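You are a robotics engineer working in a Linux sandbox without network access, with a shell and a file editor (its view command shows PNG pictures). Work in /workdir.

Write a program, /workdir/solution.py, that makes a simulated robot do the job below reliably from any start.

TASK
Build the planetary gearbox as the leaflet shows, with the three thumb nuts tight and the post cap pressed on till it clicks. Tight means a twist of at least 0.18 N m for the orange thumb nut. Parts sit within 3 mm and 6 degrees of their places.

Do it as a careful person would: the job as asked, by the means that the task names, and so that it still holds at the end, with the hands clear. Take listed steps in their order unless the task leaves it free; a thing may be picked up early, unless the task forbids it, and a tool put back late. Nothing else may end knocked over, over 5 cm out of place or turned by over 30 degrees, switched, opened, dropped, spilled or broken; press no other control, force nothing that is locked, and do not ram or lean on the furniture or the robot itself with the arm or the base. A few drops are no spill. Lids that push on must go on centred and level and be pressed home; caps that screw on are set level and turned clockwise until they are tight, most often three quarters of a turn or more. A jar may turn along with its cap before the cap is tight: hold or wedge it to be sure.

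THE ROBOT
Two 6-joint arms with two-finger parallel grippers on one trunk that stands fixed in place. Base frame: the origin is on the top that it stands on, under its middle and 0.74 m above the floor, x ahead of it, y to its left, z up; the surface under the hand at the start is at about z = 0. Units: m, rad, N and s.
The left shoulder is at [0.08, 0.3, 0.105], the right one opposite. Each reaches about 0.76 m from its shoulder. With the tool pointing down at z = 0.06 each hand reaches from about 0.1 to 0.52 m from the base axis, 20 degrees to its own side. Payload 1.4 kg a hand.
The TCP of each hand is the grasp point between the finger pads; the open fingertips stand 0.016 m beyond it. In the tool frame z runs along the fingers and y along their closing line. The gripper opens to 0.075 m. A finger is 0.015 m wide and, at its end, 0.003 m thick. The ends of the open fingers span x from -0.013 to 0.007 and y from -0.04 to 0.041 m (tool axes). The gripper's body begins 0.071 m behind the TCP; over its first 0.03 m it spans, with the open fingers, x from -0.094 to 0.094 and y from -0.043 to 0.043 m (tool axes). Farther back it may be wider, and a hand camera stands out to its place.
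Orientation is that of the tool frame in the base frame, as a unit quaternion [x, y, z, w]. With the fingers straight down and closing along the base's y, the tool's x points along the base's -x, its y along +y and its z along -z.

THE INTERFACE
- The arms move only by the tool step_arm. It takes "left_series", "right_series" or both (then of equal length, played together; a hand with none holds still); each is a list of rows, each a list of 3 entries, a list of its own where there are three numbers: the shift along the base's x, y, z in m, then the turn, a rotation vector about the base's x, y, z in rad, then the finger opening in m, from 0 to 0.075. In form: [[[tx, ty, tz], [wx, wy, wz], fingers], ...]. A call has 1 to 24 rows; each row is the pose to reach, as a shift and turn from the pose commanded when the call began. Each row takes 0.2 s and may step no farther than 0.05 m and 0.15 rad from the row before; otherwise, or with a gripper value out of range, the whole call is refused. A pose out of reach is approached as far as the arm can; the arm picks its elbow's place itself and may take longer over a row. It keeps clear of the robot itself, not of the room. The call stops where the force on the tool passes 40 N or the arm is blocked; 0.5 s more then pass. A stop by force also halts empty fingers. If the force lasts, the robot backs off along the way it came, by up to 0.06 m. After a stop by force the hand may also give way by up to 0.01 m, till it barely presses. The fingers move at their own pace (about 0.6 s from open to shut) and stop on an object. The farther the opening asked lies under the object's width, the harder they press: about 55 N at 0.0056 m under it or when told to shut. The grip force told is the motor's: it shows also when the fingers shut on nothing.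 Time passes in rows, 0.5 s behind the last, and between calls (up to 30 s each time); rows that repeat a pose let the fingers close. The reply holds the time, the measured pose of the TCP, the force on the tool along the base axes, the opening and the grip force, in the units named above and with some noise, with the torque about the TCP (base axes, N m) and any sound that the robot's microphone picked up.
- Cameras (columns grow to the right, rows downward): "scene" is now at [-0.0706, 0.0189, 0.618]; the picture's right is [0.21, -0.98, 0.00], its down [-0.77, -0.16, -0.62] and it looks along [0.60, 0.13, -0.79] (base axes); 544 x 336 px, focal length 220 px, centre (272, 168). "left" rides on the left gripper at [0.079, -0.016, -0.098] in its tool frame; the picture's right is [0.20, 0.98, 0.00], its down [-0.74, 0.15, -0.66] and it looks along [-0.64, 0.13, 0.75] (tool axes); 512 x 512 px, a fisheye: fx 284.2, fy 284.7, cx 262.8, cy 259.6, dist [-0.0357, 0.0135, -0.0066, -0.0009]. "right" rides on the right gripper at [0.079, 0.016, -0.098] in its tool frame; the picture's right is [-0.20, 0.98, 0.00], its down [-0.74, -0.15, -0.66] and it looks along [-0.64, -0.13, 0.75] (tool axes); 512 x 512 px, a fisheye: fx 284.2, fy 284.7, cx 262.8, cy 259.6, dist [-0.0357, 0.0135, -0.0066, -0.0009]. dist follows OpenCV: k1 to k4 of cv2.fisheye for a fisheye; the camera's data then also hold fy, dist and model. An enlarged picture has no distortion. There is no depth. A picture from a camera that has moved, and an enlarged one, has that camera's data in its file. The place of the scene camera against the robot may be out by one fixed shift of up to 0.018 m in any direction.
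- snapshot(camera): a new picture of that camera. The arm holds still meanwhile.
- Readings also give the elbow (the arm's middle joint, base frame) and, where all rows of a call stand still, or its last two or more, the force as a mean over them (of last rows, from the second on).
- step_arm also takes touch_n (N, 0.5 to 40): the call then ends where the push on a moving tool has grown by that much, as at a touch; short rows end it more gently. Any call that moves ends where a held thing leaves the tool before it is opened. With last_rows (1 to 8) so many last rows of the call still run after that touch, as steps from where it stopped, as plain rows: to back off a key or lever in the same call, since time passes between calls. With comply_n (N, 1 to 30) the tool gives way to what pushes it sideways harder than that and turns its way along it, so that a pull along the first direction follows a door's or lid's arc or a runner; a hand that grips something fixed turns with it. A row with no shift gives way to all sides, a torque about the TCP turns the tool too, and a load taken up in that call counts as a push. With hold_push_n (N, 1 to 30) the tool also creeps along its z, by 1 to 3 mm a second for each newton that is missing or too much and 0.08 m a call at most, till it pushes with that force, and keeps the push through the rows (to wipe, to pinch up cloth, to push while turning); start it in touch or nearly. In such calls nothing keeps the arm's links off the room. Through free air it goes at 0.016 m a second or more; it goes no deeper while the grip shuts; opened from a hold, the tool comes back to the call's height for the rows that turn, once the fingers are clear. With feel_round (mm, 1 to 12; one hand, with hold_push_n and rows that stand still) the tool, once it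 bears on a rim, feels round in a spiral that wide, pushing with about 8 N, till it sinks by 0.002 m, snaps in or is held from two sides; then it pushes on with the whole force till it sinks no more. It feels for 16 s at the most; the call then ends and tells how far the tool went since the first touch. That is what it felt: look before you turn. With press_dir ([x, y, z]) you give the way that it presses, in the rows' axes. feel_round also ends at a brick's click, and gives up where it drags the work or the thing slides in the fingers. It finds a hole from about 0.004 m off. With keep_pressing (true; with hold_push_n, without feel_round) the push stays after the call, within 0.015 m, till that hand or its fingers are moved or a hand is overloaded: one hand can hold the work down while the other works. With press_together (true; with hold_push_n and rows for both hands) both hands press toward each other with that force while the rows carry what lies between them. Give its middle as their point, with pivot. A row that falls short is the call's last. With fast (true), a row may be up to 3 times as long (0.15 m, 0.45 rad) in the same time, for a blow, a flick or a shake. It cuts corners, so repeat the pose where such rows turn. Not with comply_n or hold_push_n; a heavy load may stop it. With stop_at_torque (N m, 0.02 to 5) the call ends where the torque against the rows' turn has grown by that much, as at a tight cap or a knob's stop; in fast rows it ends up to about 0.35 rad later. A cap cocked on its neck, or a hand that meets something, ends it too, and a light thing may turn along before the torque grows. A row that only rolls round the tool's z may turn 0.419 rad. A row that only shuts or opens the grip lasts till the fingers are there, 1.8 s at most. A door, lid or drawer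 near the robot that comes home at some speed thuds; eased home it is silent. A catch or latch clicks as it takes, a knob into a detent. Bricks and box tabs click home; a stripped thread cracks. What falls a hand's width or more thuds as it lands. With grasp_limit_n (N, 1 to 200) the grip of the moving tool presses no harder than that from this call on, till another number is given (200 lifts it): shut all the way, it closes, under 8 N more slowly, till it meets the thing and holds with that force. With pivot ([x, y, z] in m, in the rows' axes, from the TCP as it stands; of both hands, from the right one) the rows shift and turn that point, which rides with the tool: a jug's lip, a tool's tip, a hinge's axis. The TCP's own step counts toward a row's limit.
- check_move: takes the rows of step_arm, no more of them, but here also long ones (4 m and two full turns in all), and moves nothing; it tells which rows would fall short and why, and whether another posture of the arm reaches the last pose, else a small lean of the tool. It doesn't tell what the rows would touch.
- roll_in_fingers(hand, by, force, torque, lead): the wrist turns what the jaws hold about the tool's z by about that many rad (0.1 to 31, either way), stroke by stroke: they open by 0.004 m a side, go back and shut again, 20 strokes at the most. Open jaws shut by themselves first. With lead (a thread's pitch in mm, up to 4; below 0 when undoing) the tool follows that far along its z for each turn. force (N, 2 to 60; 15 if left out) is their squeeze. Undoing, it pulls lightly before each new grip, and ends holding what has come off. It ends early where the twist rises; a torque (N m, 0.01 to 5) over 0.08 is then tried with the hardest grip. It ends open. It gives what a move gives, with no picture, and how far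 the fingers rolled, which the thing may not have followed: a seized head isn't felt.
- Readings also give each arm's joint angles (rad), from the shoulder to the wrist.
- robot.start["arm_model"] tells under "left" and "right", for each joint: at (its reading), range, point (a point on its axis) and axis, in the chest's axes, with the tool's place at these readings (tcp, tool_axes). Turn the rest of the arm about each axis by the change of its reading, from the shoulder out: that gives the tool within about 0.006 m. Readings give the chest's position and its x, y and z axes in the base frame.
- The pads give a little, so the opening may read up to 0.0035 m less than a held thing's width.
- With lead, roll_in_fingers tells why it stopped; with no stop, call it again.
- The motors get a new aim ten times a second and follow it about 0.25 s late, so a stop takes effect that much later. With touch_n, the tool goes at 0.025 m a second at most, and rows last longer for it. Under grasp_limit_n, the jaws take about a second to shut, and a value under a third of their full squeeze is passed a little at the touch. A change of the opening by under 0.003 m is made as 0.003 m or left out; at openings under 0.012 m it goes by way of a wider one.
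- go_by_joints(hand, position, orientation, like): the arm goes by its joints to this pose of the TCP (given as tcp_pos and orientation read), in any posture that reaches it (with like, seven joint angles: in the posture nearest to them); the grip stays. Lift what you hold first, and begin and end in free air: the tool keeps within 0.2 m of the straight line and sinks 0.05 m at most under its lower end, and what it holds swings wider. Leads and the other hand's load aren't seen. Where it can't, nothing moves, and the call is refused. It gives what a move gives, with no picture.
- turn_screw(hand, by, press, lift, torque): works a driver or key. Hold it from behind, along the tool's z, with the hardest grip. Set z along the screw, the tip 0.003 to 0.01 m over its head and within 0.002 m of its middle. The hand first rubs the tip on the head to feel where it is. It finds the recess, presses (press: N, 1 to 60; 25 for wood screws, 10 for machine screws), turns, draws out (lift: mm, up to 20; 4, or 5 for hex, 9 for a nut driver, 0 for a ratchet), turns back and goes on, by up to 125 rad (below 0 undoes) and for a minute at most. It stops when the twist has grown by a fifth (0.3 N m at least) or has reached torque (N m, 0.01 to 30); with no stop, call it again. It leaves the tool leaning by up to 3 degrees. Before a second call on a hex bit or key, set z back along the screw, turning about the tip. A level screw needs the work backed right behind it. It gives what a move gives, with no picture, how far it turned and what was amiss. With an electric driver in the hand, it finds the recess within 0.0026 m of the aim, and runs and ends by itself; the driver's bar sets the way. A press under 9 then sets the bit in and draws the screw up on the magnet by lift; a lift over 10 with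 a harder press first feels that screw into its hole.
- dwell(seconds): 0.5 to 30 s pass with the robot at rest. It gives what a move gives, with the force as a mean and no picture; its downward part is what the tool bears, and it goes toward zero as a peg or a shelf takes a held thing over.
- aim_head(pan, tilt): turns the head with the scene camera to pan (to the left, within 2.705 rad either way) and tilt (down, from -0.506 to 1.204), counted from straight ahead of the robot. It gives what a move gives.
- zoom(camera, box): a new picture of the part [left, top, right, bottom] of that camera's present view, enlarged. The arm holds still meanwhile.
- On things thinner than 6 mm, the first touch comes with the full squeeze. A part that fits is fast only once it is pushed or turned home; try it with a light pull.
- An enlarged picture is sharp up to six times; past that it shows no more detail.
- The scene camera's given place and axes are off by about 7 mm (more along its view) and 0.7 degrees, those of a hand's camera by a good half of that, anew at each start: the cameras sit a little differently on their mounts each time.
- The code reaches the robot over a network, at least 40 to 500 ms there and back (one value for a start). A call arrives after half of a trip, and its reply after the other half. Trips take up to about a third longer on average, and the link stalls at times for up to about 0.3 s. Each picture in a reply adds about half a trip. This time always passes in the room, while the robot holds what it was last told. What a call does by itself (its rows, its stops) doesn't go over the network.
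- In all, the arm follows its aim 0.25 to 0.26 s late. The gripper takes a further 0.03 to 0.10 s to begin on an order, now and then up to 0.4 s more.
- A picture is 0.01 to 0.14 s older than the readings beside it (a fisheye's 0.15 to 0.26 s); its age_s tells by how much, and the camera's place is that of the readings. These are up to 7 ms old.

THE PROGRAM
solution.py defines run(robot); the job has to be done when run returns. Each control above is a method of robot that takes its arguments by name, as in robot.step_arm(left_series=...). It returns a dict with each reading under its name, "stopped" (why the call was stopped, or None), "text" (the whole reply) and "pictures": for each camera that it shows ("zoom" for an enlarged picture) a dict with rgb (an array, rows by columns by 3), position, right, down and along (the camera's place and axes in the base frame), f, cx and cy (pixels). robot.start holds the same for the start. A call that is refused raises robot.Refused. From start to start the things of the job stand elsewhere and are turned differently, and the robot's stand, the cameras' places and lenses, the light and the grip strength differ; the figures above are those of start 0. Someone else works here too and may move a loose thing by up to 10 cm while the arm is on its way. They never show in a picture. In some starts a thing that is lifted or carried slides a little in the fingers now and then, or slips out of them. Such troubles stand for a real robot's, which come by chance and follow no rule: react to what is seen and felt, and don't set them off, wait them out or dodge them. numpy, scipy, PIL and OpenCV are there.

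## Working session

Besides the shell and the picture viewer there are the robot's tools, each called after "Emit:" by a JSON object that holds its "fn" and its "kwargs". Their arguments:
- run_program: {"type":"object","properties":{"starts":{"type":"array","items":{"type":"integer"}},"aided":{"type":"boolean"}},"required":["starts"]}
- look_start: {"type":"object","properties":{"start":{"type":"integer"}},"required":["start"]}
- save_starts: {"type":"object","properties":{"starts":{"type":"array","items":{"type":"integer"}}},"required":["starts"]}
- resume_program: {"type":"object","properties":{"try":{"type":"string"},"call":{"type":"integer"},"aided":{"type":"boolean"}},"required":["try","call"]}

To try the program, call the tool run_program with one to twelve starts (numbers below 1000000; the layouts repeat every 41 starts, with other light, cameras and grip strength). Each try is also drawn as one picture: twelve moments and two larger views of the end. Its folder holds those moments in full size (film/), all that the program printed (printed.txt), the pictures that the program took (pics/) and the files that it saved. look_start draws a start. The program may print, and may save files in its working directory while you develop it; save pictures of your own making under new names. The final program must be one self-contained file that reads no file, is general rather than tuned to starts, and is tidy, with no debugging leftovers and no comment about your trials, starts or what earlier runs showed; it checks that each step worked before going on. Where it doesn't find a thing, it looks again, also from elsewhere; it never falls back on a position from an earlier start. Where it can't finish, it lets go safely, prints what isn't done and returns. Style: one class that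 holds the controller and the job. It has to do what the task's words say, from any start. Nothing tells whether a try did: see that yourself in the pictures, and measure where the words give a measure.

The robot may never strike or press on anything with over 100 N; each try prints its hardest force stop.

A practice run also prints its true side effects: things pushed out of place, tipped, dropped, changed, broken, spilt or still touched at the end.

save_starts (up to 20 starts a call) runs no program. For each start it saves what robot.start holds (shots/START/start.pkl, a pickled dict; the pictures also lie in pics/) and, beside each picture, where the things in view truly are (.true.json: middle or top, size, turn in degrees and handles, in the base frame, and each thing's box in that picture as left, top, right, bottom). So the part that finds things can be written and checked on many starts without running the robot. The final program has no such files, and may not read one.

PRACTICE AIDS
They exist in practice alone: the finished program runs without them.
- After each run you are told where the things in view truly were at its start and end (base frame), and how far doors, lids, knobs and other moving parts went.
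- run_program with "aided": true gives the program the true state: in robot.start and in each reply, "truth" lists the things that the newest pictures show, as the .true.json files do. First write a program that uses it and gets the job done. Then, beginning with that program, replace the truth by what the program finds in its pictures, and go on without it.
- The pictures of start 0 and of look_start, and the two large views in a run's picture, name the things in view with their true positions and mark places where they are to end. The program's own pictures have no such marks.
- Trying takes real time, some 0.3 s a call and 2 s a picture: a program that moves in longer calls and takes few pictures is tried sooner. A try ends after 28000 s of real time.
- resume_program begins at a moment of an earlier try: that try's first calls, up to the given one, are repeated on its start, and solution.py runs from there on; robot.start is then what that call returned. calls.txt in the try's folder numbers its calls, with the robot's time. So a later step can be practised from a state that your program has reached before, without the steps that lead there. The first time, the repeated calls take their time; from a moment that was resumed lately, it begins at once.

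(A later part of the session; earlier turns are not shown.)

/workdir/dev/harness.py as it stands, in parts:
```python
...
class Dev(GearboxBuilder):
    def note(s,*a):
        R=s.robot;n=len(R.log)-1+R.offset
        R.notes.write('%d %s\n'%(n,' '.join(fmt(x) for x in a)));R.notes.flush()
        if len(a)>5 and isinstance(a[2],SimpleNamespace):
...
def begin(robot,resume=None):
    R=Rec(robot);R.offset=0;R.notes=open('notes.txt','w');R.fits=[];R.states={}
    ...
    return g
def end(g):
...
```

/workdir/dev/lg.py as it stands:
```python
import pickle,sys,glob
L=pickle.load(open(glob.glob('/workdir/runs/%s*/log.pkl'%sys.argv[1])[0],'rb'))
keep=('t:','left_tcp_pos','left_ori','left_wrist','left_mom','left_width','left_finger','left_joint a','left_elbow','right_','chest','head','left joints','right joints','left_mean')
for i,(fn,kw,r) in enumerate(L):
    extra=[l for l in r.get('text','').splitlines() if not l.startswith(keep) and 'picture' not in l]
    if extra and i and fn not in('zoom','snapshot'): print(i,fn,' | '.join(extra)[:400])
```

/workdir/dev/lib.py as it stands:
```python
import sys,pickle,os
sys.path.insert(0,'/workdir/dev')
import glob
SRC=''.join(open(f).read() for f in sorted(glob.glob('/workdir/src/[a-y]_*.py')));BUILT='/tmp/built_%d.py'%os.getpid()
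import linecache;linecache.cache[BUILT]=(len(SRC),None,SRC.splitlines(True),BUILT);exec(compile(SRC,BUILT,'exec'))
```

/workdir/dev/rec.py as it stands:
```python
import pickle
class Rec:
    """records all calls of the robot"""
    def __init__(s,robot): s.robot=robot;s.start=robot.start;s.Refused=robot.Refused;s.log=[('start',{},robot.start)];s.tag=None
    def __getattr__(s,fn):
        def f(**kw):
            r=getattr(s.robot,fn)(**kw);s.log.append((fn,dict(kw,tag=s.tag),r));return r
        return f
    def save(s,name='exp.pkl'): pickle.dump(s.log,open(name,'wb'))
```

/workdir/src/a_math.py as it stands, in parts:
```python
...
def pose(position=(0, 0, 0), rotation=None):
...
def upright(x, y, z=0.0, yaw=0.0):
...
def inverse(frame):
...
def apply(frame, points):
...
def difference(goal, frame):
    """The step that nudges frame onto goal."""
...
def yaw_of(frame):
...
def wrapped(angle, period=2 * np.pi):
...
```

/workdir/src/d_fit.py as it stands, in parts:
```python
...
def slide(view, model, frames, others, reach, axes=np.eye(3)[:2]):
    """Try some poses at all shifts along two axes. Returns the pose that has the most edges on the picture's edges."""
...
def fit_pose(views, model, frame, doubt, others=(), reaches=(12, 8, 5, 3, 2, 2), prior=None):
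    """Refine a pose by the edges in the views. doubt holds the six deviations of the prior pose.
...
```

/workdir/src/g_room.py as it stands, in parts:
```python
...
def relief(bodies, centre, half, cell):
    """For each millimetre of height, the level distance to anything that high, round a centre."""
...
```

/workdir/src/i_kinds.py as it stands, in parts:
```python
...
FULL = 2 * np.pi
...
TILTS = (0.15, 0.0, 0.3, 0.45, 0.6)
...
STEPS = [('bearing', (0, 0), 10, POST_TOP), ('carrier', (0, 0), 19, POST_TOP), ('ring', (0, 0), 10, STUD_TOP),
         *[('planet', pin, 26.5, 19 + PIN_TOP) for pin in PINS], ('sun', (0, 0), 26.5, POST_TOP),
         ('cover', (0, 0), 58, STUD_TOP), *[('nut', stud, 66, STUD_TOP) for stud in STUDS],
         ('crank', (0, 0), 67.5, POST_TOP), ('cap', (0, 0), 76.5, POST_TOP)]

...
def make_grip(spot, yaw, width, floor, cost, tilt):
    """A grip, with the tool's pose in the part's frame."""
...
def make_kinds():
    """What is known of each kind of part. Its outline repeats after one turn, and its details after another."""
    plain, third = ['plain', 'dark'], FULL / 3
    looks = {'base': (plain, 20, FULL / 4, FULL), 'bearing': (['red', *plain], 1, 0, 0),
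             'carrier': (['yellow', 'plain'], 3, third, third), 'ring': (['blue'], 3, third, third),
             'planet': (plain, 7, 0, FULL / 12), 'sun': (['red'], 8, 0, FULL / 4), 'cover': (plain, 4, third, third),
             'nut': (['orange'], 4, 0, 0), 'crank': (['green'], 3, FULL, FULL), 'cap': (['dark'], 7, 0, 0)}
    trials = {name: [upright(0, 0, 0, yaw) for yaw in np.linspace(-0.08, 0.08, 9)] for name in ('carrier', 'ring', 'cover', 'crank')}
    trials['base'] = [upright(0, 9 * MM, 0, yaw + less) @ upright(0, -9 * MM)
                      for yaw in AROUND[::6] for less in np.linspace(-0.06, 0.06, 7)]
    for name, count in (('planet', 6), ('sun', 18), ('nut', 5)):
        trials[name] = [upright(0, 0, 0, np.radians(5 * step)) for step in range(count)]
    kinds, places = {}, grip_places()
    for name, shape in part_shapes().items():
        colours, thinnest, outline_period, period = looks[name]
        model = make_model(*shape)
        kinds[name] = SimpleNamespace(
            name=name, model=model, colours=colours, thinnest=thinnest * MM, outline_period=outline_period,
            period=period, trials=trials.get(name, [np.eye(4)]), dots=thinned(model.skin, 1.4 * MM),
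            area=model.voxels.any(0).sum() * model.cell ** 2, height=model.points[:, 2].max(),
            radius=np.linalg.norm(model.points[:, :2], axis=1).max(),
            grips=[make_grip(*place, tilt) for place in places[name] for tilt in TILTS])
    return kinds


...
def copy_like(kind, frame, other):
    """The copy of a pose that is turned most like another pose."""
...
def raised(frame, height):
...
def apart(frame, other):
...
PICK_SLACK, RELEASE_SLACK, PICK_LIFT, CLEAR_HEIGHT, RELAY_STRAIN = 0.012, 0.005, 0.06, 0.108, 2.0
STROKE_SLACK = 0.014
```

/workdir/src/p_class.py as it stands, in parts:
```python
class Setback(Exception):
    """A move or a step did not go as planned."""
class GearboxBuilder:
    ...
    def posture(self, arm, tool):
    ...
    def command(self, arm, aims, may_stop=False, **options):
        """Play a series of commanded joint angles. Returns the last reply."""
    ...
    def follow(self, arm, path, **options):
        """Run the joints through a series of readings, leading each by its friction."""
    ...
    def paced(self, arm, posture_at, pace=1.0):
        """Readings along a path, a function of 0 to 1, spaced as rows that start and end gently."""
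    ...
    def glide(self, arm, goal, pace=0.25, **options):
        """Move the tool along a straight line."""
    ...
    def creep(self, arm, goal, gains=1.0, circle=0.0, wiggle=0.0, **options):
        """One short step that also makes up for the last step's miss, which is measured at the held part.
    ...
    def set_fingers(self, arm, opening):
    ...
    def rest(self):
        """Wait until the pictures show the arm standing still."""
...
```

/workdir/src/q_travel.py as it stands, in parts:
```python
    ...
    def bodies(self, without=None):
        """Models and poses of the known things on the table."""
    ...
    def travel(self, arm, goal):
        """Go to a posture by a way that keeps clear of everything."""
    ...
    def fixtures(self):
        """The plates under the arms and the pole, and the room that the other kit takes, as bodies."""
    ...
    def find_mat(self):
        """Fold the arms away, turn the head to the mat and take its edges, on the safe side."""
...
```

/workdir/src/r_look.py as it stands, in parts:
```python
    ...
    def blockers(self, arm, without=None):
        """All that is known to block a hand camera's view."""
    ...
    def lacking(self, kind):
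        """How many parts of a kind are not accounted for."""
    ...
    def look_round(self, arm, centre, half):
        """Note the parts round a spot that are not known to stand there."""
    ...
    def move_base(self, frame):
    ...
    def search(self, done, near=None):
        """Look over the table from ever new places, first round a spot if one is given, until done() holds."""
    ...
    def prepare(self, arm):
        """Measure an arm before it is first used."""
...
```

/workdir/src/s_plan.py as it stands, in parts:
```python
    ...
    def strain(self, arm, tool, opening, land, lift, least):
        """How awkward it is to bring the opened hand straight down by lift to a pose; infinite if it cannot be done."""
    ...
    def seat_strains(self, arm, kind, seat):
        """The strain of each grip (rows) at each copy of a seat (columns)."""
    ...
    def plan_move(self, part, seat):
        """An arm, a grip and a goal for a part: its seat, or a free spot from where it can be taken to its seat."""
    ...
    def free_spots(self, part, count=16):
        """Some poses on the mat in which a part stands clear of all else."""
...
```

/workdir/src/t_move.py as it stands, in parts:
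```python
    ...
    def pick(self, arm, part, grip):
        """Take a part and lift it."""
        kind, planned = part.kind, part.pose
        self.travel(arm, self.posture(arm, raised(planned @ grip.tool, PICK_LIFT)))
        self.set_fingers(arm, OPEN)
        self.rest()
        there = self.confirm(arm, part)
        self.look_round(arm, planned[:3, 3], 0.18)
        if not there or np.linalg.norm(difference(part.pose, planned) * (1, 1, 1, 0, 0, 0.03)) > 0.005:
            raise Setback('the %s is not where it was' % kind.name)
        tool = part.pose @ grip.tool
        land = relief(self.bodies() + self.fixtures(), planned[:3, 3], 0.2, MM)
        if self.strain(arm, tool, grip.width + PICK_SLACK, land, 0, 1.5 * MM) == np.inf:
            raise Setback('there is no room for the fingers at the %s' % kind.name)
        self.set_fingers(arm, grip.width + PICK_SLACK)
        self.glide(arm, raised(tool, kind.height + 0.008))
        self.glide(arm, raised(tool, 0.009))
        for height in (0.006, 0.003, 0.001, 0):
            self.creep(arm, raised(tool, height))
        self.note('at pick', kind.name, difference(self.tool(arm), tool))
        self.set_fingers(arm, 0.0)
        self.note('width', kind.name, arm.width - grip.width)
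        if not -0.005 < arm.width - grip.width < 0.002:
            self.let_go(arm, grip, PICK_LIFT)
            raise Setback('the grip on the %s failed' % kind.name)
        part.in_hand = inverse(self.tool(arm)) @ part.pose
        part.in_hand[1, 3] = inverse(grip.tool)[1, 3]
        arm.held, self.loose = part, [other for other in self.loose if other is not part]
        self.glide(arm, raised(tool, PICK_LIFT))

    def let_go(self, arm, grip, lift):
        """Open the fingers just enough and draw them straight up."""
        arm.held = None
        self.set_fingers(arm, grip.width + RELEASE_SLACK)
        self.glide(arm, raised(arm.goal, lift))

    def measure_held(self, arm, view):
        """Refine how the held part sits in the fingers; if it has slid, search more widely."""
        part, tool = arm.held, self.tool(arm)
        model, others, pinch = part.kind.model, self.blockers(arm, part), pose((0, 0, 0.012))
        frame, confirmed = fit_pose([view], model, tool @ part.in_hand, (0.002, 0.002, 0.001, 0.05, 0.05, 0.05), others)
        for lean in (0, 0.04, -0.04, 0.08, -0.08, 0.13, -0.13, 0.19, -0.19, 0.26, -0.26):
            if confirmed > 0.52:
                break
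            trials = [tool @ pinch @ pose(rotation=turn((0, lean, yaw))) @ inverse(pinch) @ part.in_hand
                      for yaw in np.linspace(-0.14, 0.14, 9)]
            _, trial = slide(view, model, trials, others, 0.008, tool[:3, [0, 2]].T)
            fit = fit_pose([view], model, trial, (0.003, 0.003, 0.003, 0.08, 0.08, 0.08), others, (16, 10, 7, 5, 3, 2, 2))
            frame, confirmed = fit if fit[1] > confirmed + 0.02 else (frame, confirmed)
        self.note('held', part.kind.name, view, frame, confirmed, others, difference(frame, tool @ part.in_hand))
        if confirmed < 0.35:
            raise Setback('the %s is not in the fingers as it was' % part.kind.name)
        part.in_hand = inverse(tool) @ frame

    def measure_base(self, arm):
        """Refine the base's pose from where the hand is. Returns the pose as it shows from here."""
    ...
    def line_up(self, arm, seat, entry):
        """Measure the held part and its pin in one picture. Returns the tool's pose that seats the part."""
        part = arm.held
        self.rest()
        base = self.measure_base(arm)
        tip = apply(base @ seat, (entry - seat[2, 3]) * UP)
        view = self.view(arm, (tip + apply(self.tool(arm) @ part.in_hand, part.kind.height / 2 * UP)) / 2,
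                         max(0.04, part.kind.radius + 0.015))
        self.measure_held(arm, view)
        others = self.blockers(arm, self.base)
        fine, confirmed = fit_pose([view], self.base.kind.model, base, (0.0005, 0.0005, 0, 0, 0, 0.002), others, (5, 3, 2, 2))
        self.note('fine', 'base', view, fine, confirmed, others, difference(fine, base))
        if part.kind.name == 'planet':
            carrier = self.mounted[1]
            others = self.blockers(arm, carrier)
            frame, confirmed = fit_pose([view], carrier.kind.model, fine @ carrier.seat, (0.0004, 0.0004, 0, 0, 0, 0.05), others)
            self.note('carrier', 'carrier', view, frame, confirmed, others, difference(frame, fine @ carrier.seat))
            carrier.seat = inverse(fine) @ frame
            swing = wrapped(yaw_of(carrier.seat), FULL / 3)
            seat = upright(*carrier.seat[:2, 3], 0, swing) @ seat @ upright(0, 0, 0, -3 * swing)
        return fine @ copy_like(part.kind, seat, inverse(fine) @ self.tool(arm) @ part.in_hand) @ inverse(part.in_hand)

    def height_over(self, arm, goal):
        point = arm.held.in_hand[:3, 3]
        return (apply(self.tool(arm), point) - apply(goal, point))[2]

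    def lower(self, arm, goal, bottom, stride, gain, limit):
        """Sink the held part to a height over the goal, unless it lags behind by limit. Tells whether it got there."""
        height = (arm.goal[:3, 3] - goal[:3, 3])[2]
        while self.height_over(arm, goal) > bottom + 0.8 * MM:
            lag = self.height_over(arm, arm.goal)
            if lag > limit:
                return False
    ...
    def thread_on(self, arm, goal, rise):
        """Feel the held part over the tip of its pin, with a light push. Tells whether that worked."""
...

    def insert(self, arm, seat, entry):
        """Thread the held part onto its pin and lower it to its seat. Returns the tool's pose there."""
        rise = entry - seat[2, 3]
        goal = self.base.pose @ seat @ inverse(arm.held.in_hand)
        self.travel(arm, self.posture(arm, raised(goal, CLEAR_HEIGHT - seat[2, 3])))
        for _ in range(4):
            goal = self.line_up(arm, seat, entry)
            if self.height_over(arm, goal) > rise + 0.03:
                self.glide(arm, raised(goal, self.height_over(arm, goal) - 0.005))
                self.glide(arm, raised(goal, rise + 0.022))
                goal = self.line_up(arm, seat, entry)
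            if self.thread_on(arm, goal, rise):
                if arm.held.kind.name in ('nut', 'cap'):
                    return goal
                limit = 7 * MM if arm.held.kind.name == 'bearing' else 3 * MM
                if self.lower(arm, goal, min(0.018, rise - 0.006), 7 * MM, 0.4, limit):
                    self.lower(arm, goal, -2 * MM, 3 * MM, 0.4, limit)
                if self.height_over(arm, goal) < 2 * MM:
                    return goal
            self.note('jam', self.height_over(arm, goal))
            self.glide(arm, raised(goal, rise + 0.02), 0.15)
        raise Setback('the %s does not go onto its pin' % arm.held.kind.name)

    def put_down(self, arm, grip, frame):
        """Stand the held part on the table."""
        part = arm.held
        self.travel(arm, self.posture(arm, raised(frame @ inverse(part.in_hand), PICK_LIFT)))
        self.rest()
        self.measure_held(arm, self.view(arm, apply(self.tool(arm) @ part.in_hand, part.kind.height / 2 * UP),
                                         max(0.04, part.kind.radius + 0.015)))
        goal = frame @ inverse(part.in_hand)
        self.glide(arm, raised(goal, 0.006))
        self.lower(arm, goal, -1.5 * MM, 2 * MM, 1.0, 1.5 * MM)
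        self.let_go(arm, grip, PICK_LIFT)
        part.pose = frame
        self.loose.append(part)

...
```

```bash
cd /workdir
python - <<'E'
s=open('src/t_move.py').read()
a=s.index("    def let_go(");b=s.index("    def measure_held(")
s=s[:a]+'''    def let_go(self, arm, width, lift):
        """Take off the push, open the fingers just enough and draw them straight up."""
        lag = self.tool(arm)[2, 3] - arm.goal[2, 3]
        if lag > MM:
            self.creep(arm, raised(arm.goal, lag), 0)
        arm.held = None
        self.set_fingers(arm, width + RELEASE_SLACK)
        self.glide(arm, raised(arm.goal, lift))

'''+s[b:]
a=s.index("        tool = part.pose @ grip.tool\n");b=s.index("    def let_go(")
s=s[:a]+'''        self.take_hold(arm, part, grip, PICK_SLACK)
        self.loose = [other for other in self.loose if other is not part]
        self.glide(arm, raised(arm.goal, PICK_LIFT))

    def take_hold(self, arm, part, grip, slack):
        """Come straight down round a part and shut the fingers on it."""
        kind, tool = part.kind, part.pose @ grip.tool
        land = relief(self.bodies() + self.fixtures(), tool[:3, 3], 0.2, MM)
        if self.strain(arm, tool, grip.width + slack, land, 0, slack / 8) == np.inf:
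            raise Setback('there is no room for the fingers at the %s' % kind.name)
        self.set_fingers(arm, grip.width + slack)
        self.glide(arm, raised(tool, kind.height + 0.008))
        self.glide(arm, raised(tool, 0.009))
        for height in (0.006, 0.003, 0.001, 0):
            self.creep(arm, raised(tool, height), 0.8)
        self.note('at pick', kind.name, difference(self.tool(arm), tool))
        self.set_fingers(arm, 0.0)
        self.note('width', kind.name, arm.width - grip.width)
        if not -0.005 < arm.width - grip.width < 0.002:
            self.spoilt.append(tool)
            self.let_go(arm, grip.width + slack - RELEASE_SLACK, PICK_LIFT)
            raise Setback('the grip on the %s failed' % kind.name)
        part.in_hand = inverse(self.tool(arm)) @ part.pose
        part.in_hand[1, 3] = inverse(grip.tool)[1, 3]
        arm.held = part

'''+s[b:]
a=s.index("        if part.kind.name == 'planet':");b=s.index("    def height_over(")
s=s[:a]+'''        if part.kind.name == 'planet':
            swing = self.swing_of(arm, view, fine, 'carrier')
            seat = upright(0, 0, 0, swing) @ seat @ upright(0, 0, 0, -3 * swing)
        if part.kind.name == 'crank':
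            seat = seat @ upright(0, 0, 0, self.swing_of(arm, view, fine, 'sun'))
        return fine @ copy_like(part.kind, seat, inverse(fine) @ self.tool(arm) @ part.in_hand) @ inverse(part.in_hand)

    def swing_of(self, arm, view, base, name):
        """How far a mounted part that can turn on the post is turned from its place."""
        part = next(part for part in self.mounted if part.kind.name == name)
        others = self.blockers(arm, part)
        fits = [fit_pose([view], part.kind.model, base @ part.seat @ upright(0, 0, 0, yaw), (0.0004, 0.0004, 0, 0, 0, 0.05), others)
                for yaw in (0, 0.06, -0.06, 0.14, -0.14)]
        frame, confirmed = max(fits, key=lambda fit: fit[1])
        self.note('swing', name, view, frame, confirmed, others, difference(frame, base @ part.seat))
        if confirmed > 0.3:
            part.seat = upright(0, 0, part.seat[2, 3], yaw_of(inverse(base) @ frame))
        return wrapped(yaw_of(part.seat), part.kind.period)

'''+s[b:]
a=s.index("    def insert(");b=s.index("    def put_down(")
s=s[:a]+'''    def work_down(self, arm, goal):
        """Push the threaded part down to its seat, and wiggle it where it catches. Tells whether it got there."""
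        kind = arm.held.kind
        for wiggle in (0, 1, 2, 3):
            if wiggle:
                self.creep(arm, raised(goal, self.height_over(arm, goal) - 2 * MM), 0, 1.5 * MM, wiggle * MM / max(kind.radius, 0.017))
            if self.lower(arm, goal, 0.018, 7 * MM, 0.4, kind.push / STIFFNESS):
                self.lower(arm, goal, kind.standoff - 3 * MM, 3 * MM, 0.4, kind.push / STIFFNESS)
            if self.height_over(arm, goal) < kind.standoff + 2 * MM:
                return True
        return False

    def insert(self, arm, seat, entry):
        """Thread the held part onto its pin and lower it to its seat."""
        rise = entry - seat[2, 3]
        goal = self.base.pose @ seat @ inverse(arm.held.in_hand)
        self.travel(arm, self.posture(arm, raised(goal, CLEAR_HEIGHT - seat[2, 3])))
        for _ in range(4):
            goal = self.line_up(arm, seat, entry)
            if self.height_over(arm, goal) > rise + 0.028:
                self.glide(arm, raised(goal, self.height_over(arm, goal) - 0.004))
                self.glide(arm, raised(goal, rise + 0.02))
                goal = self.line_up(arm, seat, entry)
            self.glide(arm, raised(goal, rise + 0.016), 0.15)
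            if self.thread_on(arm, goal, rise) and self.work_down(arm, goal):
                return
            self.note('jam', self.height_over(arm, goal))
            self.glide(arm, raised(goal, rise + 0.02), 0.15)
        self.spoilt.append(goal)
        raise Setback('the %s does not go onto its pin' % arm.held.kind.name)

'''+s[b:]
a=s.index("    def put_down(")
s=s[:a]+'''    def put_down(self, arm, frame):
        """Stand the held part on the table."""
        part = arm.held
        self.travel(arm, self.posture(arm, raised(frame @ inverse(part.in_hand), PICK_LIFT)))
        self.rest()
        with suppress(Setback):
            self.measure_held(arm, self.view(arm, apply(self.tool(arm) @ part.in_hand, part.kind.height / 2 * UP),
                                             max(0.04, part.kind.radius + 0.015)))
        goal = frame @ inverse(part.in_hand)
        self.glide(arm, raised(goal, 0.008))
        self.lower(arm, goal, -3 * MM, 2 * MM, 0.6, 1.5 * MM)
        part.pose = frame
        self.loose.append(part)
        self.let_go(arm, arm.width + 0.004, PICK_LIFT)
'''
open('src/t_move.py','w').write(s)

s=open('src/i_kinds.py').read()
s=s.replace("('crank', (0, 0), 67.5, POST_TOP)","('crank', (0, 0), 67.5, 76.5)")
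s=s.replace("            radius=np.linalg.norm(model.points[:, :2], axis=1).max(),\n","            radius=np.linalg.norm(model.points[:, :2], axis=1).max(), push={'bearing': 30, 'cap': 32}.get(name, 9),\n            standoff=THREAD * (name == 'nut'),\n")
s=s.replace("STROKE_SLACK = 0.014","STROKE_SLACK, THREAD, PITCH = 0.014, 0.006, 0.001")
open('src/i_kinds.py','w').write(s)
E
cat > src/u_fix.py <<'E'

    # ------------------------------------------------------------ the nuts

    def stroke_plan(self, arm, nut):
        """The grip and the first and last heading of the longest clockwise stroke that the arm has at a nut."""
        land, best = relief(self.bodies(), nut[:3, 3], 0.2, MM), (-np.inf, None, 0, 0)
        for tilt in TILTS:
            grip, first, roll = make_grip((0, 0), 0, 25.5, 5, 0, tilt), None, 0
            for heading in np.arange(72) * FULL / 36:
                tool = nut @ upright(0, 0, 0, heading) @ grip.tool
                if self.strain(arm, tool, grip.width + STROKE_SLACK, land, 0.025, 3 * MM) == np.inf:
                    first = None
                    continue
                if first is None or abs(self.posture(arm, tool)[5] - roll) > 1:
                    first = heading
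                roll = self.posture(arm, tool)[5]
                best = max(best, (heading - first - 3 * tilt, grip, heading, first), key=lambda option: option[0])
        if best[2] - best[3] < 0.3:
            raise Setback('the hand cannot turn at the nut')
        return best[1:]

    def wind(self, arm, nut, grip, first, last, pace=1.0):
        """Turn the hand about a nut's axis from one heading to another. Returns the twist that it then exerts."""
        def posture_at(share):
            return self.posture(arm, nut @ upright(0, 0, 0, first + share * (last - first)) @ grip.tool)

        return self.follow(arm, self.paced(arm, posture_at, pace))[arm.side + '_moment'][2]

    def grip_nut(self, arm, part, grip, heading, force):
        """Look where the nut is by now, and shut the fingers on it. Returns its pose at its seat."""
        self.rest()
        base = self.measure_base(arm)
        nut = upright(*apply(base, part.seat[:3, 3])[:2], NUT_SEAT)
        for _ in range(2):
            self.creep(arm, nut @ upright(0, 0, 0, heading) @ grip.tool, 0.7)
        self.note('at nut', difference(self.tool(arm), arm.goal))
        arm.opening = 0.0
        self.command(arm, [arm.aim], grasp_limit_n=force)
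        if abs(arm.width - grip.width) > 0.004:
            raise Setback('the nut is not on its stud')
        return nut

    def tighten(self, arm, part):
        """Run a nut down its thread with a light grip, and make it tight with a firm one."""
        nut = upright(*part.pose[:2, 3], NUT_SEAT)
        grip, first, last = self.stroke_plan(arm, nut)
        self.note('stroke', first, last, grip.cost)
        tool = nut @ upright(0, 0, 0, first) @ grip.tool
        self.travel(arm, self.posture(arm, raised(tool, 0.025)))
        self.set_fingers(arm, grip.width + STROKE_SLACK)
        self.glide(arm, tool)
        truth = lambda: [(t['yaw'], t['foot_top_z'][0]) for t in self.robot.log[-1][2].get('truth', []) if np.hypot(*(t['centre'] - nut[:3, 3])[:2]) < 0.02 and 'nut' in t['name'] or 'base' in t['name']]
        for _ in range(int(FULL * THREAD / PITCH / (first - last) * 1.05) + 2):
            nut = self.grip_nut(arm, part, grip, first, 15)
            twist = self.wind(arm, nut, grip, first, last)
            self.note('turn', twist, difference(self.tool(arm), arm.goal), truth())
            self.set_fingers(arm, grip.width + STROKE_SLACK)
            self.wind(arm, nut, grip, last, first)
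        middle = min(first, (first + last) / 2 + 0.3)
        self.wind(arm, nut, grip, first, middle)
        for force in (15, 25, 35, 200) if len(self.mounted) == 9 else (200,):
            nut = self.grip_nut(arm, part, grip, middle, force)
            for step in range(8):
                twist = self.wind(arm, nut, grip, middle - 0.07 * step, middle - 0.07 * (step + 1), 0.3)
                r = self.robot.log[-1][2]
                self.note('tight', force, r[arm.side + '_finger_force'], twist, difference(self.tool(arm), arm.goal), r[arm.side + '_wrist_force'], truth())
                if len(self.mounted) > 9 and twist > 0.3:
                    break
            self.set_fingers(arm, grip.width + STROKE_SLACK)
            self.wind(arm, nut, grip, middle - 0.07 * (step + 1), middle)
        self.glide(arm, raised(arm.goal, 0.04))
        part.seat = pose(np.r_[part.seat[:2, 3], NUT_SEAT])
        self.move_base(self.base.pose)
E
sed -i 's/^STROKE_SLACK, THREAD, PITCH = 0.014, 0.006, 0.001/STROKE_SLACK, NUT_SEAT, THREAD, PITCH = 0.014, 0.066, 0.006, 0.001/' src/i_kinds.py
cat > src/v_job.py <<'E'

    # ------------------------------------------------------------ the job

    def find_on_pin(self, arm, kind, seat, entry):
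        """Look from above for a part on its pin. Returns it, or None."""
        self.set_fingers(arm, OPEN)
        self.rest()
        base, others = self.measure_base(arm), self.blockers(arm)
        best = (None, 0.3)
        for heights in ([kind.standoff], np.arange(0, entry - seat[2, 3], 0.007)):
            view = self.view(arm, apply(base @ seat, (kind.height / 2 + np.mean(heights)) * UP),
                             max(0.04, kind.radius + 0.015) + np.ptp(heights) / 3)
            for height in heights:
                trials = [base @ raised(seat, height) @ trial for trial in kind.trials]
                _, frame = slide(view, kind.model, trials, others, 0.004, np.array([UP, 0.2 * view.frame[:3, 0]]))
                fit = fit_pose([view], kind.model, frame, (0.0004, 0.0004, 0.004, 0.01, 0.01, 0.1), others, (5, 3, 2, 2))
                best = max(best, fit, key=lambda option: option[1])
            if best[1] > 0.45:
                break
        frame, confirmed = best
        self.note('on pin', kind.name, view, base @ seat if frame is None else frame, confirmed, others, None if frame is None else difference(frame, base @ seat))
        return None if frame is None else SimpleNamespace(kind=kind, pose=frame, seat=inverse(base) @ frame, in_hand=None)

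    def fetch(self, kind, seat):
        """Pick up a part so that it can go to its seat. Returns the arm and the part's pose on the base."""
        for _ in range(4):
            if not self.search(lambda: any(part.kind is kind for part in self.loose), self.lost_at):
                raise Setback('the %s is not to be found' % kind.name)
            part = min((part for part in self.loose if part.kind is kind), key=lambda part: apart(part.pose, self.base.pose))
            arm, grip, goal = self.plan_move(part, self.base.pose @ seat)
            if arm.tint is None:
                self.prepare(arm)
                continue
            self.pick(arm, part, grip)
            if goal[2, 3] > MM:
                return arm, inverse(self.base.pose) @ goal
            self.put_down(arm, goal)
        raise Setback('the %s could not be taken in a good grip' % kind.name)

    def press_home(self, arm, part, seat):
        """Take hold of a part that hangs on its pin, and bring it down."""
        kind = part.kind
        seat = copy_like(kind, seat, part.seat)
        strains = self.seat_strains(arm, kind, self.base.pose @ seat)[:, 0] + [grip.cost for grip in kind.grips]
        grip = kind.grips[np.argmin(strains)]
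        self.travel(arm, self.posture(arm, raised(self.base.pose @ seat @ grip.tool, CLEAR_HEIGHT - seat[2, 3])))
        self.take_hold(arm, part, grip, RELEASE_SLACK + 0.002)
        goal = self.base.pose @ seat @ inverse(part.in_hand)
        self.glide(arm, raised(goal, self.height_over(arm, goal) + 0.002), 0.15)
        self.work_down(arm, goal)

    def back_off(self):
        """After a setback: draw the working hand up, and stand what it holds on the table."""
        for arm in self.arms.values():
            if np.abs(arm.angles - PARKED).max() < 0.1:
                continue
            if arm.held is None and arm.opening == 0:
                self.set_fingers(arm, min(arm.width + RELEASE_SLACK, OPEN))
            near = apart(self.tool(arm), self.base.pose) < 0.18
            with suppress(Setback):
                self.glide(arm, raised(self.tool(arm), max(0.01, (0.135 if near else 0.07) - self.tool(arm)[2, 3])))
            if arm.held is not None:
                spots = [spot for spot in self.free_spots(arm.held, 40) if self.strain(
                    arm, spot @ inverse(arm.held.in_hand), arm.width + 0.009,
                    relief(self.bodies() + self.fixtures(), spot[:3, 3], 0.2, MM), PICK_LIFT, 2 * MM) < 1.5]
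                if not spots:
                    raise Setback('there is no place to put the %s down' % arm.held.kind.name)
                self.put_down(arm, spots[0])
            self.set_fingers(arm, OPEN)
            self.rest()
            self.look_round(arm, self.tool(arm)[:3, 3] * (1, 1, 0), 0.2)

    def mount(self, name, place, height, entry):
        """One step of the leaflet, until the part is seen at its seat."""
        kind, seat, entry = self.kinds[name], upright(*np.multiply(place, MM), height * MM), entry * MM
        arm = part = None
        for _ in range(12):
            try:
                if part is None:
                    arm = None
                    arm, goal = self.fetch(kind, seat)
                    self.insert(arm, goal, entry)
                else:
                    self.press_home(arm, part, seat)
                self.let_go(arm, arm.width + 0.0015, CLEAR_HEIGHT - seat[2, 3] - kind.standoff)
            except Setback as setback:
                print(setback)
                self.note('SETBACK', setback)
                self.back_off()
            part = None
            if arm is not None and self.lacking(kind) > 0 and apart(self.tool(arm), self.base.pose @ seat) < 0.17:
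                part = self.find_on_pin(arm, kind, seat, entry)
            if part is not None and part.seat[2, 3] < seat[2, 3] + kind.standoff + 2 * MM:
                self.mounted.append(part)
                if name == 'nut':
                    self.tighten(arm, part)
                return
        raise Setback('the %s could not be mounted' % name)

    def build(self):
        self.find_mat()
        self.prepare(self.arms['left'])
        self.search(lambda: all(self.lacking(kind) <= 0 for kind in self.kinds.values()))
        if self.base is None:
            raise Setback('the base is not to be found')
        self.carry_on()

    def carry_on(self):
        for step in STEPS[len(self.mounted):]:
            self.mount(*step)
        for arm in self.arms.values():
            self.travel(arm, PARKED)
E
cat > solution.py <<'E'
exec(open('/workdir/dev/harness.py').read())
def run(robot):
    g=begin(robot)
    try: g.build()
    finally: end(g)
E
python -c "exec(open('dev/harness.py').read()); print(len(make_kinds()))"; ls runs | tr '\n' ' '
```

```text
10
001_start0 003_start0 004_start0 005_start1 006_start0 007_start0 007_start5 007_start7 008_start0 009_start7 010_start0 011_start1 011_start10 011_start2 011_start3 012_start41 012_start45 012_start46 012_start47 012_start49 012_start52 012_start54 012_start55 013_start41 014_start46 015_start46 016_start46 017_start46 018_start46 019_start46 020_start46 021_start46 022_start46 023_start46 024_start46 
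```

Emit:
{"fn": "run_program", "kwargs": {"starts": [87], "aided": true}}

```text
start 87: the program crashed; ended at 730 s after 334 calls; force stops 0; side effects: none; picture: runs/025_start87/film.png
truly, at the start (base frame, m): gearbox base middle [0.31, 0.195, 0.045], turned -98.0 degrees; sealed bearing middle [0.291, 0.45, 0.005], turned 103.0 degrees; planet carrier middle [0.169, 0.268, 0.016], turned -108.0 degrees; ring gear middle [0.411, 0.421, 0.024], turned 86.0 degrees; planet gear middle [0.307, 0.54, 0.014], turned -11.0 degrees; planet gear middle [0.245, 0.394, 0.014], turned 166.0 degrees; planet gear middle [0.121, 0.505, 0.014], turned -114.0 degrees; sun gear middle [0.467, 0.211, 0.025], turned 153.0 degrees; three-armed cover middle [0.388, -0.064, 0.004], turned 157.0 degrees; hand crank middle [0.267, 0.019, 0.018], turned 103.0 degrees; orange thumb nut middle [0.26, -0.042, 0.008], turned -13.0 degrees; orange thumb nut middle [0.078, 0.158, 0.008], turned -107.0 degrees; orange thumb nut middle [0.452, 0.126, 0.008], turned 13.0 degrees; post cap middle [0.435, 0.296, 0.008], turned 36.0 degrees; yellow fuse middle [0.395, -0.248, 0.017], turned -90.0 degrees; radio module middle [0.445, -0.248, 0.024], turned -90.0 degrees
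truly, at the end (base frame, m): gearbox base middle [0.305, 0.203, 0.045], turned -105.0 degrees; sealed bearing middle [0.297, 0.206, 0.015], turned 26.0 degrees; planet carrier middle [0.301, 0.212, 0.035], turned 147.0 degrees; ring gear middle [0.295, 0.213, 0.034], turned 15.0 degrees; planet gear middle [0.31, 0.179, 0.041], turned 175.0 degrees; planet gear middle [0.267, 0.207, 0.04], turned 83.0 degrees; planet gear middle [0.121, 0.505, 0.014], turned -114.0 degrees; sun gear middle [0.467, 0.211, 0.025], turned 153.0 degrees; three-armed cover middle [0.388, -0.064, 0.004], turned 157.0 degrees; hand crank middle [0.267, 0.019, 0.018], turned 103.0 degrees; orange thumb nut middle [0.26, -0.042, 0.008], turned -13.0 degrees; orange thumb nut middle [0.078, 0.158, 0.008], turned -107.0 degrees; orange thumb nut middle [0.452, 0.126, 0.008], turned 13.0 degrees; plug-in relay middle [0.295, -0.248, 0.019], turned -90.0 degrees; red fuse middle [0.245, -0.248, 0.017], turned -90.0 degrees; terminal plug middle [0.195, -0.248, 0.019], turned -90.0 degrees
Traceback (most recent call last):
  File "solution.py", line 4, in run
    try: g.build()
         ~~~~~~~^^
  File "/tmp/built_5027.py", line 1773, in build
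    self.carry_on()
    ~~~~~~~~~~~~~^^
  File "/tmp/built_5027.py", line 1777, in carry_on
    self.mount(*step)
    ~~~~~~~~~~^^^^^^^
  File "<string>", line 28, in mount
  File "/tmp/built_5027.py", line 1759, in mount
    part = self.find_on_pin(arm, kind, seat, entry)
  File "/tmp/built_5027.py", line 1675, in find_on_pin
    base, others = self.measure_base(arm), self.blockers(arm)
                   ~~~~~~~~~~~~~~~~~^^^^^
  File "/tmp/built_5027.py", line 1481, in measure_base
    raise Setback('the base is not where it was')
<run_path>.Setback: the base is not where it was
```

```bash
cd /workdir; R=$(ls runs | tail -1); echo $R; grep -E 'CHECK|SETBACK|jam|on pin|feel|swing|stroke|turn|tight' runs/$R/notes.txt | cut -c1-150; python dev/lg.py $R
```

```text
025_start87
68 CHECKPOINT bearing t= None
90 feel -0.001008 [-0.1 -1.2 1.8|0.1 -0.3 -0.9] [0.4, 0.2, 6.5]
91 feel -0.001106 [-0.1 -1.1 2.1|-0.2 -0.2 -0.7] [1.5, -0.1, 9.6]
92 feel -0.001102 [-0.0 -1.0 1.6|-0.2 -0.6 -0.9] [-0.2, -0.2, 7.2]
93 feel -0.001299 [0.3 -0.8 1.6|-0.1 -0.6 -0.9] [0.5, 0.0, 7.8]
94 feel -0.001008 [-0.2 -1.4 1.9|-0.0 -0.4 -0.9] [0.1, -0.5, 5.9]
94 jam 0.07799
103 feel -0.003388 [0.4 -0.8 -0.6|0.2 -0.0 -0.5] [0.4, -1.1, 0.8]
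130 on pin bearing  (301.5 196.1 10.8 y-98.2 t0.0) 0.6584  [0.1 0.1 0.5|0.0 -0.0 -0.1]
130 CHECKPOINT carrier t= None
152 feel -0.003571 [0.3 0.5 -0.8|0.0 -0.5 -0.3] [0.8, -1.1, 0.6]
174 on pin carrier  (301.3 195.5 19.8 y-99.4 t0.3) 0.7169  [-0.0 -0.4 0.6|0.4 0.1 -1.3]
174 CHECKPOINT ring t= None
197 feel -0.0005284 [0.2 -1.7 2.3|-0.0 -0.4 -0.5] [2.0, -0.8, 8.5]
198 feel -0.0005703 [-0.2 -2.1 1.7|-0.0 -0.3 -1.0] [1.8, 0.3, 6.9]
199 feel -0.0003463 [0.1 -1.3 1.7|-0.0 -0.3 -0.8] [0.0, -0.6, 4.3]
200 feel -0.000158 [0.7 -3.0 2.4|-0.3 -0.5 -0.8] [1.3, -1.2, 7.0]
201 feel -0.0002288 [1.6 -1.8 2.0|-0.2 -0.6 -0.6] [1.9, -1.0, 5.3]
201 jam 0.06777
210 feel -7.24e-05 [0.6 -2.0 2.7|-0.5 -0.1 -0.2] [-1.1, -0.5, 8.2]
211 feel -4.805e-05 [0.2 -1.9 2.3|-0.4 -0.3 -0.4] [1.3, -1.0, 9.0]
212 feel -0.0001041 [0.0 -2.5 1.7|-0.5 -0.1 -0.5] [0.6, 0.0, 7.3]
213 feel 0.0006847 [1.5 -3.2 2.1|-0.6 -0.4 -0.7] [1.0, 0.3, 5.7]
214 feel 0.0004709 [1.7 -3.0 1.9|-0.5 -0.4 -0.5] [0.9, 0.2, 6.2]
214 jam 0.06847
223 feel -0.002799 [0.5 -0.7 0.0|-0.1 -0.0 -0.1] [-0.4, -0.4, -1.2]
245 on pin ring  (301.5 195.9 10.5 y-98.3 t0.2) 0.6772  [0.5 -0.1 0.5|-0.0 0.2 0.0]
245 CHECKPOINT planet t= None
262 swing carrier  (301.1 194.7 19.5 y-99.6 t0.4) 0.7867  [0.1 0.1 -0.0|-0.0 0.0 0.0]
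267 swing carrier  (301.0 195.0 19.6 y-99.4 t0.0) 0.7305  [-0.1 -0.5 -0.0|0.0 0.0 0.1]
272 feel -0.003434 [-0.5 0.2 -0.6|-0.0 0.3 -0.2] [0.7, 0.3, 1.1]
288 on pin planet  (271.8 201.6 27.2 y-98.9 t0.3) 0.5708  [-0.0 0.6 0.7|0.0 -0.3 -0.7]
288 CHECKPOINT planet t= None
305 swing carrier  (301.0 195.7 19.6 y-91.6 t0.0) 0.7454  [-0.0 0.0 -0.0|0.0 0.0 7.8]
310 swing carrier  (301.0 195.9 19.6 y-100.1 t0.1) 0.8455  [-0.1 -0.0 -0.0|-0.0 0.0 -8.6]
315 feel -0.003217 [-0.0 -0.3 -0.4|0.1 0.2 0.1] [-0.1, 0.5, 0.4]
```

```bash
cd /workdir; R=025_start87; awk '$1>=79 && $1<=104 || $1>=189 && $1<=223 || $1>=300' runs/$R/notes.txt | grep -v feel | cut -c1-130; python dev/fits.py 025 305,310,334 3 0.9
```

```text
79 at pick bearing [0.7 -0.1 -0.2|0.0 0.3 -0.9]
80 width bearing -0.0013
84 base base  (301.1 194.7 0.4 y-98.4 t0.0) 0.6648  [-0.1 -0.9 0.4|-0.0 -0.0 -0.2]
85 held bearing  (299.1 196.8 107.9 y-68.5 t1.3) 0.6418  [-0.2 -0.3 -0.5|-0.2 -1.0 -0.1]
85 fine base  (301.2 194.7 0.4 y-98.4 t0.0) 0.7833  [0.2 -0.0 0.0|-0.0 -0.0 0.0]
88 hover [-0.1 0.6 -1.3|0.6 -0.0 -0.5] -1.6
89 hover [0.1 -0.2 -0.7|0.3 0.0 -0.7] -0.1
94 jam 0.07799
97 base base  (301.2 196.4 0.3 y-98.0 t0.0) 0.6788  [0.2 1.7 0.3|-0.0 0.0 0.4]
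98 held bearing  (300.0 194.6 109.7 y-69.1 t0.7) 0.6574  [0.1 -0.0 -0.1|0.0 -0.7 -0.1]
98 fine base  (301.2 196.4 0.3 y-98.0 t0.0) 0.7555  [-0.0 -0.0 0.0|-0.0 0.0 -0.0]
101 hover [0.0 0.5 -1.2|0.3 0.0 -0.3] 0.2
102 hover [0.1 -0.0 -0.6|0.1 -0.1 -0.4] 0.5
104 lower 0.07281 [0.2 -0.3 3.6|0.1 -0.4 -0.4] [1.0, -0.7, 13.1] 0
191 base base  (300.9 194.2 0.3 y-98.5 t0.0) 0.6913  [-0.4 -1.7 0.3|-0.0 -0.0 -0.4]
192 held ring  (298.0 196.3 106.3 y21.5 t1.2) 0.6641  [-0.5 -0.8 0.1|-0.0 -0.0 -0.3]
192 fine base  (300.9 194.3 0.3 y-98.5 t0.0) 0.68  [-0.0 0.0 0.0|-0.0 -0.0 -0.0]
195 hover [0.8 0.1 -0.5|0.2 0.0 -0.3] 0.3
196 hover [0.0 0.1 -0.6|0.2 0.0 -0.3] -2
201 jam 0.06777
204 base base  (301.3 195.1 -0.1 y-98.4 t0.0) 0.677  [0.4 0.8 -0.1|0.0 0.0 0.1]
205 held ring  (299.8 195.6 97.5 y21.4 t0.7) 0.6597  [0.1 -0.0 0.1|-0.1 -0.0 0.1]
205 fine base  (301.3 195.1 -0.1 y-98.4 t0.0) 0.6727  [-0.0 0.0 -0.0|0.0 0.0 0.0]
208 hover [0.5 -0.7 -0.4|0.2 0.2 -0.4] -1.7
209 hover [-0.0 -0.7 -0.3|0.0 0.2 -0.4] -2.1
214 jam 0.06847
217 base base  (301.3 195.4 0.0 y-98.3 t0.0) 0.6825  [0.0 0.4 0.0|0.0 0.0 0.1]
218 held ring  (299.6 196.5 95.6 y21.4 t0.7) 0.6745  [0.1 0.1 -0.0|0.1 -0.2 -0.1]
218 fine base  (301.4 195.4 0.0 y-98.3 t0.0) 0.6838  [0.0 -0.0 0.0|0.0 0.0 0.0]
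221 hover [0.0 -0.5 -0.5|0.2 0.2 -0.3] -1
222 hover [0.6 -0.9 -0.5|0.0 0.2 -0.3] -1.8
300 width planet -0.002
304 base base  (301.0 195.7 0.0 y-98.3 t0.0) 0.7008  [-0.6 -1.0 0.0|-0.0 0.0 -0.1]
305 held planet  (309.4 171.5 108.7 y-99.6 t0.1) 0.595  [-0.4 0.1 0.1|-0.1 0.0 -1.7]
305 fine base  (301.0 195.7 0.0 y-98.3 t0.0) 0.8707  [-0.0 -0.0 0.0|0.0 0.0 -0.0]
305 swing carrier  (301.0 195.7 19.6 y-91.6 t0.0) 0.7454  [-0.0 0.0 -0.0|0.0 0.0 7.8]
309 base base  (301.1 196.0 0.0 y-98.2 t0.1) 0.6968  [0.1 0.2 0.0|0.0 0.1 0.1]
310 held planet  (312.9 170.9 68.5 y-112.1 t0.4) 0.6223  [-0.1 0.1 0.1|-0.2 0.1 -0.3]
310 fine base  (301.1 195.9 0.0 y-98.2 t0.1) 0.7163  [0.0 -0.0 0.0|0.0 0.0 0.0]
310 swing carrier  (301.0 195.9 19.6 y-100.1 t0.1) 0.8455  [-0.1 -0.0 -0.0|-0.0 0.0 -8.6]
313 hover [-1.2 -1.1 -1.9|-0.0 0.4 -0.1] -0.9
314 hover [0.4 1.1 -0.4|-0.0 0.1 0.3] -0.8
316 lower 0.01797 [-1.1 -0.4 -0.4|0.1 0.3 0.0] [1.0, 0.3, 0.4] 0
317 lower 0.01618 [-0.5 0.6 0.8|0.1 0.2 0.2] [0.5, -0.1, 1.3] 0
318 lower 0.01227 [-0.9 0.1 -0.1|-0.0 0.3 0.1] [0.1, 0.2, 0.9] 0
319 lower 0.009974 [-0.2 0.5 0.6|-0.0 0.3 0.2] [-0.6, 0.4, 3.8] 0
320 lower 0.009074 [-0.6 -0.8 2.7|-0.2 0.4 0.5] [0.0, 1.2, 13.6] 0
322 lower 0.007093 [0.7 -1.1 3.0|-0.4 0.3 1.0] [2.4, -1.1, 14.0] 0
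324 lower 0.004984 [-1.7 -0.4 2.9|-0.5 0.9 1.1] [0.1, -1.5, 14.3] 0
326 lower -0.0001905 [-8.8 4.9 -0.2|1.1 2.8 1.5] [-5.7, 2.2, 8.6] 0
327 lower -0.0008971 [-9.5 4.2 1.9|1.4 3.3 1.7] [-4.4, 5.1, 14.6] 0
328 lower -0.001591 [-9.7 3.9 3.3|1.6 3.9 1.9] [-4.4, 6.0, 19.4] 0
334 base base  (300.2 194.7 -0.0 y-98.5 t0.0) 0.2263  [-0.9 -1.3 -0.0|-0.0 -0.0 -0.3]
```

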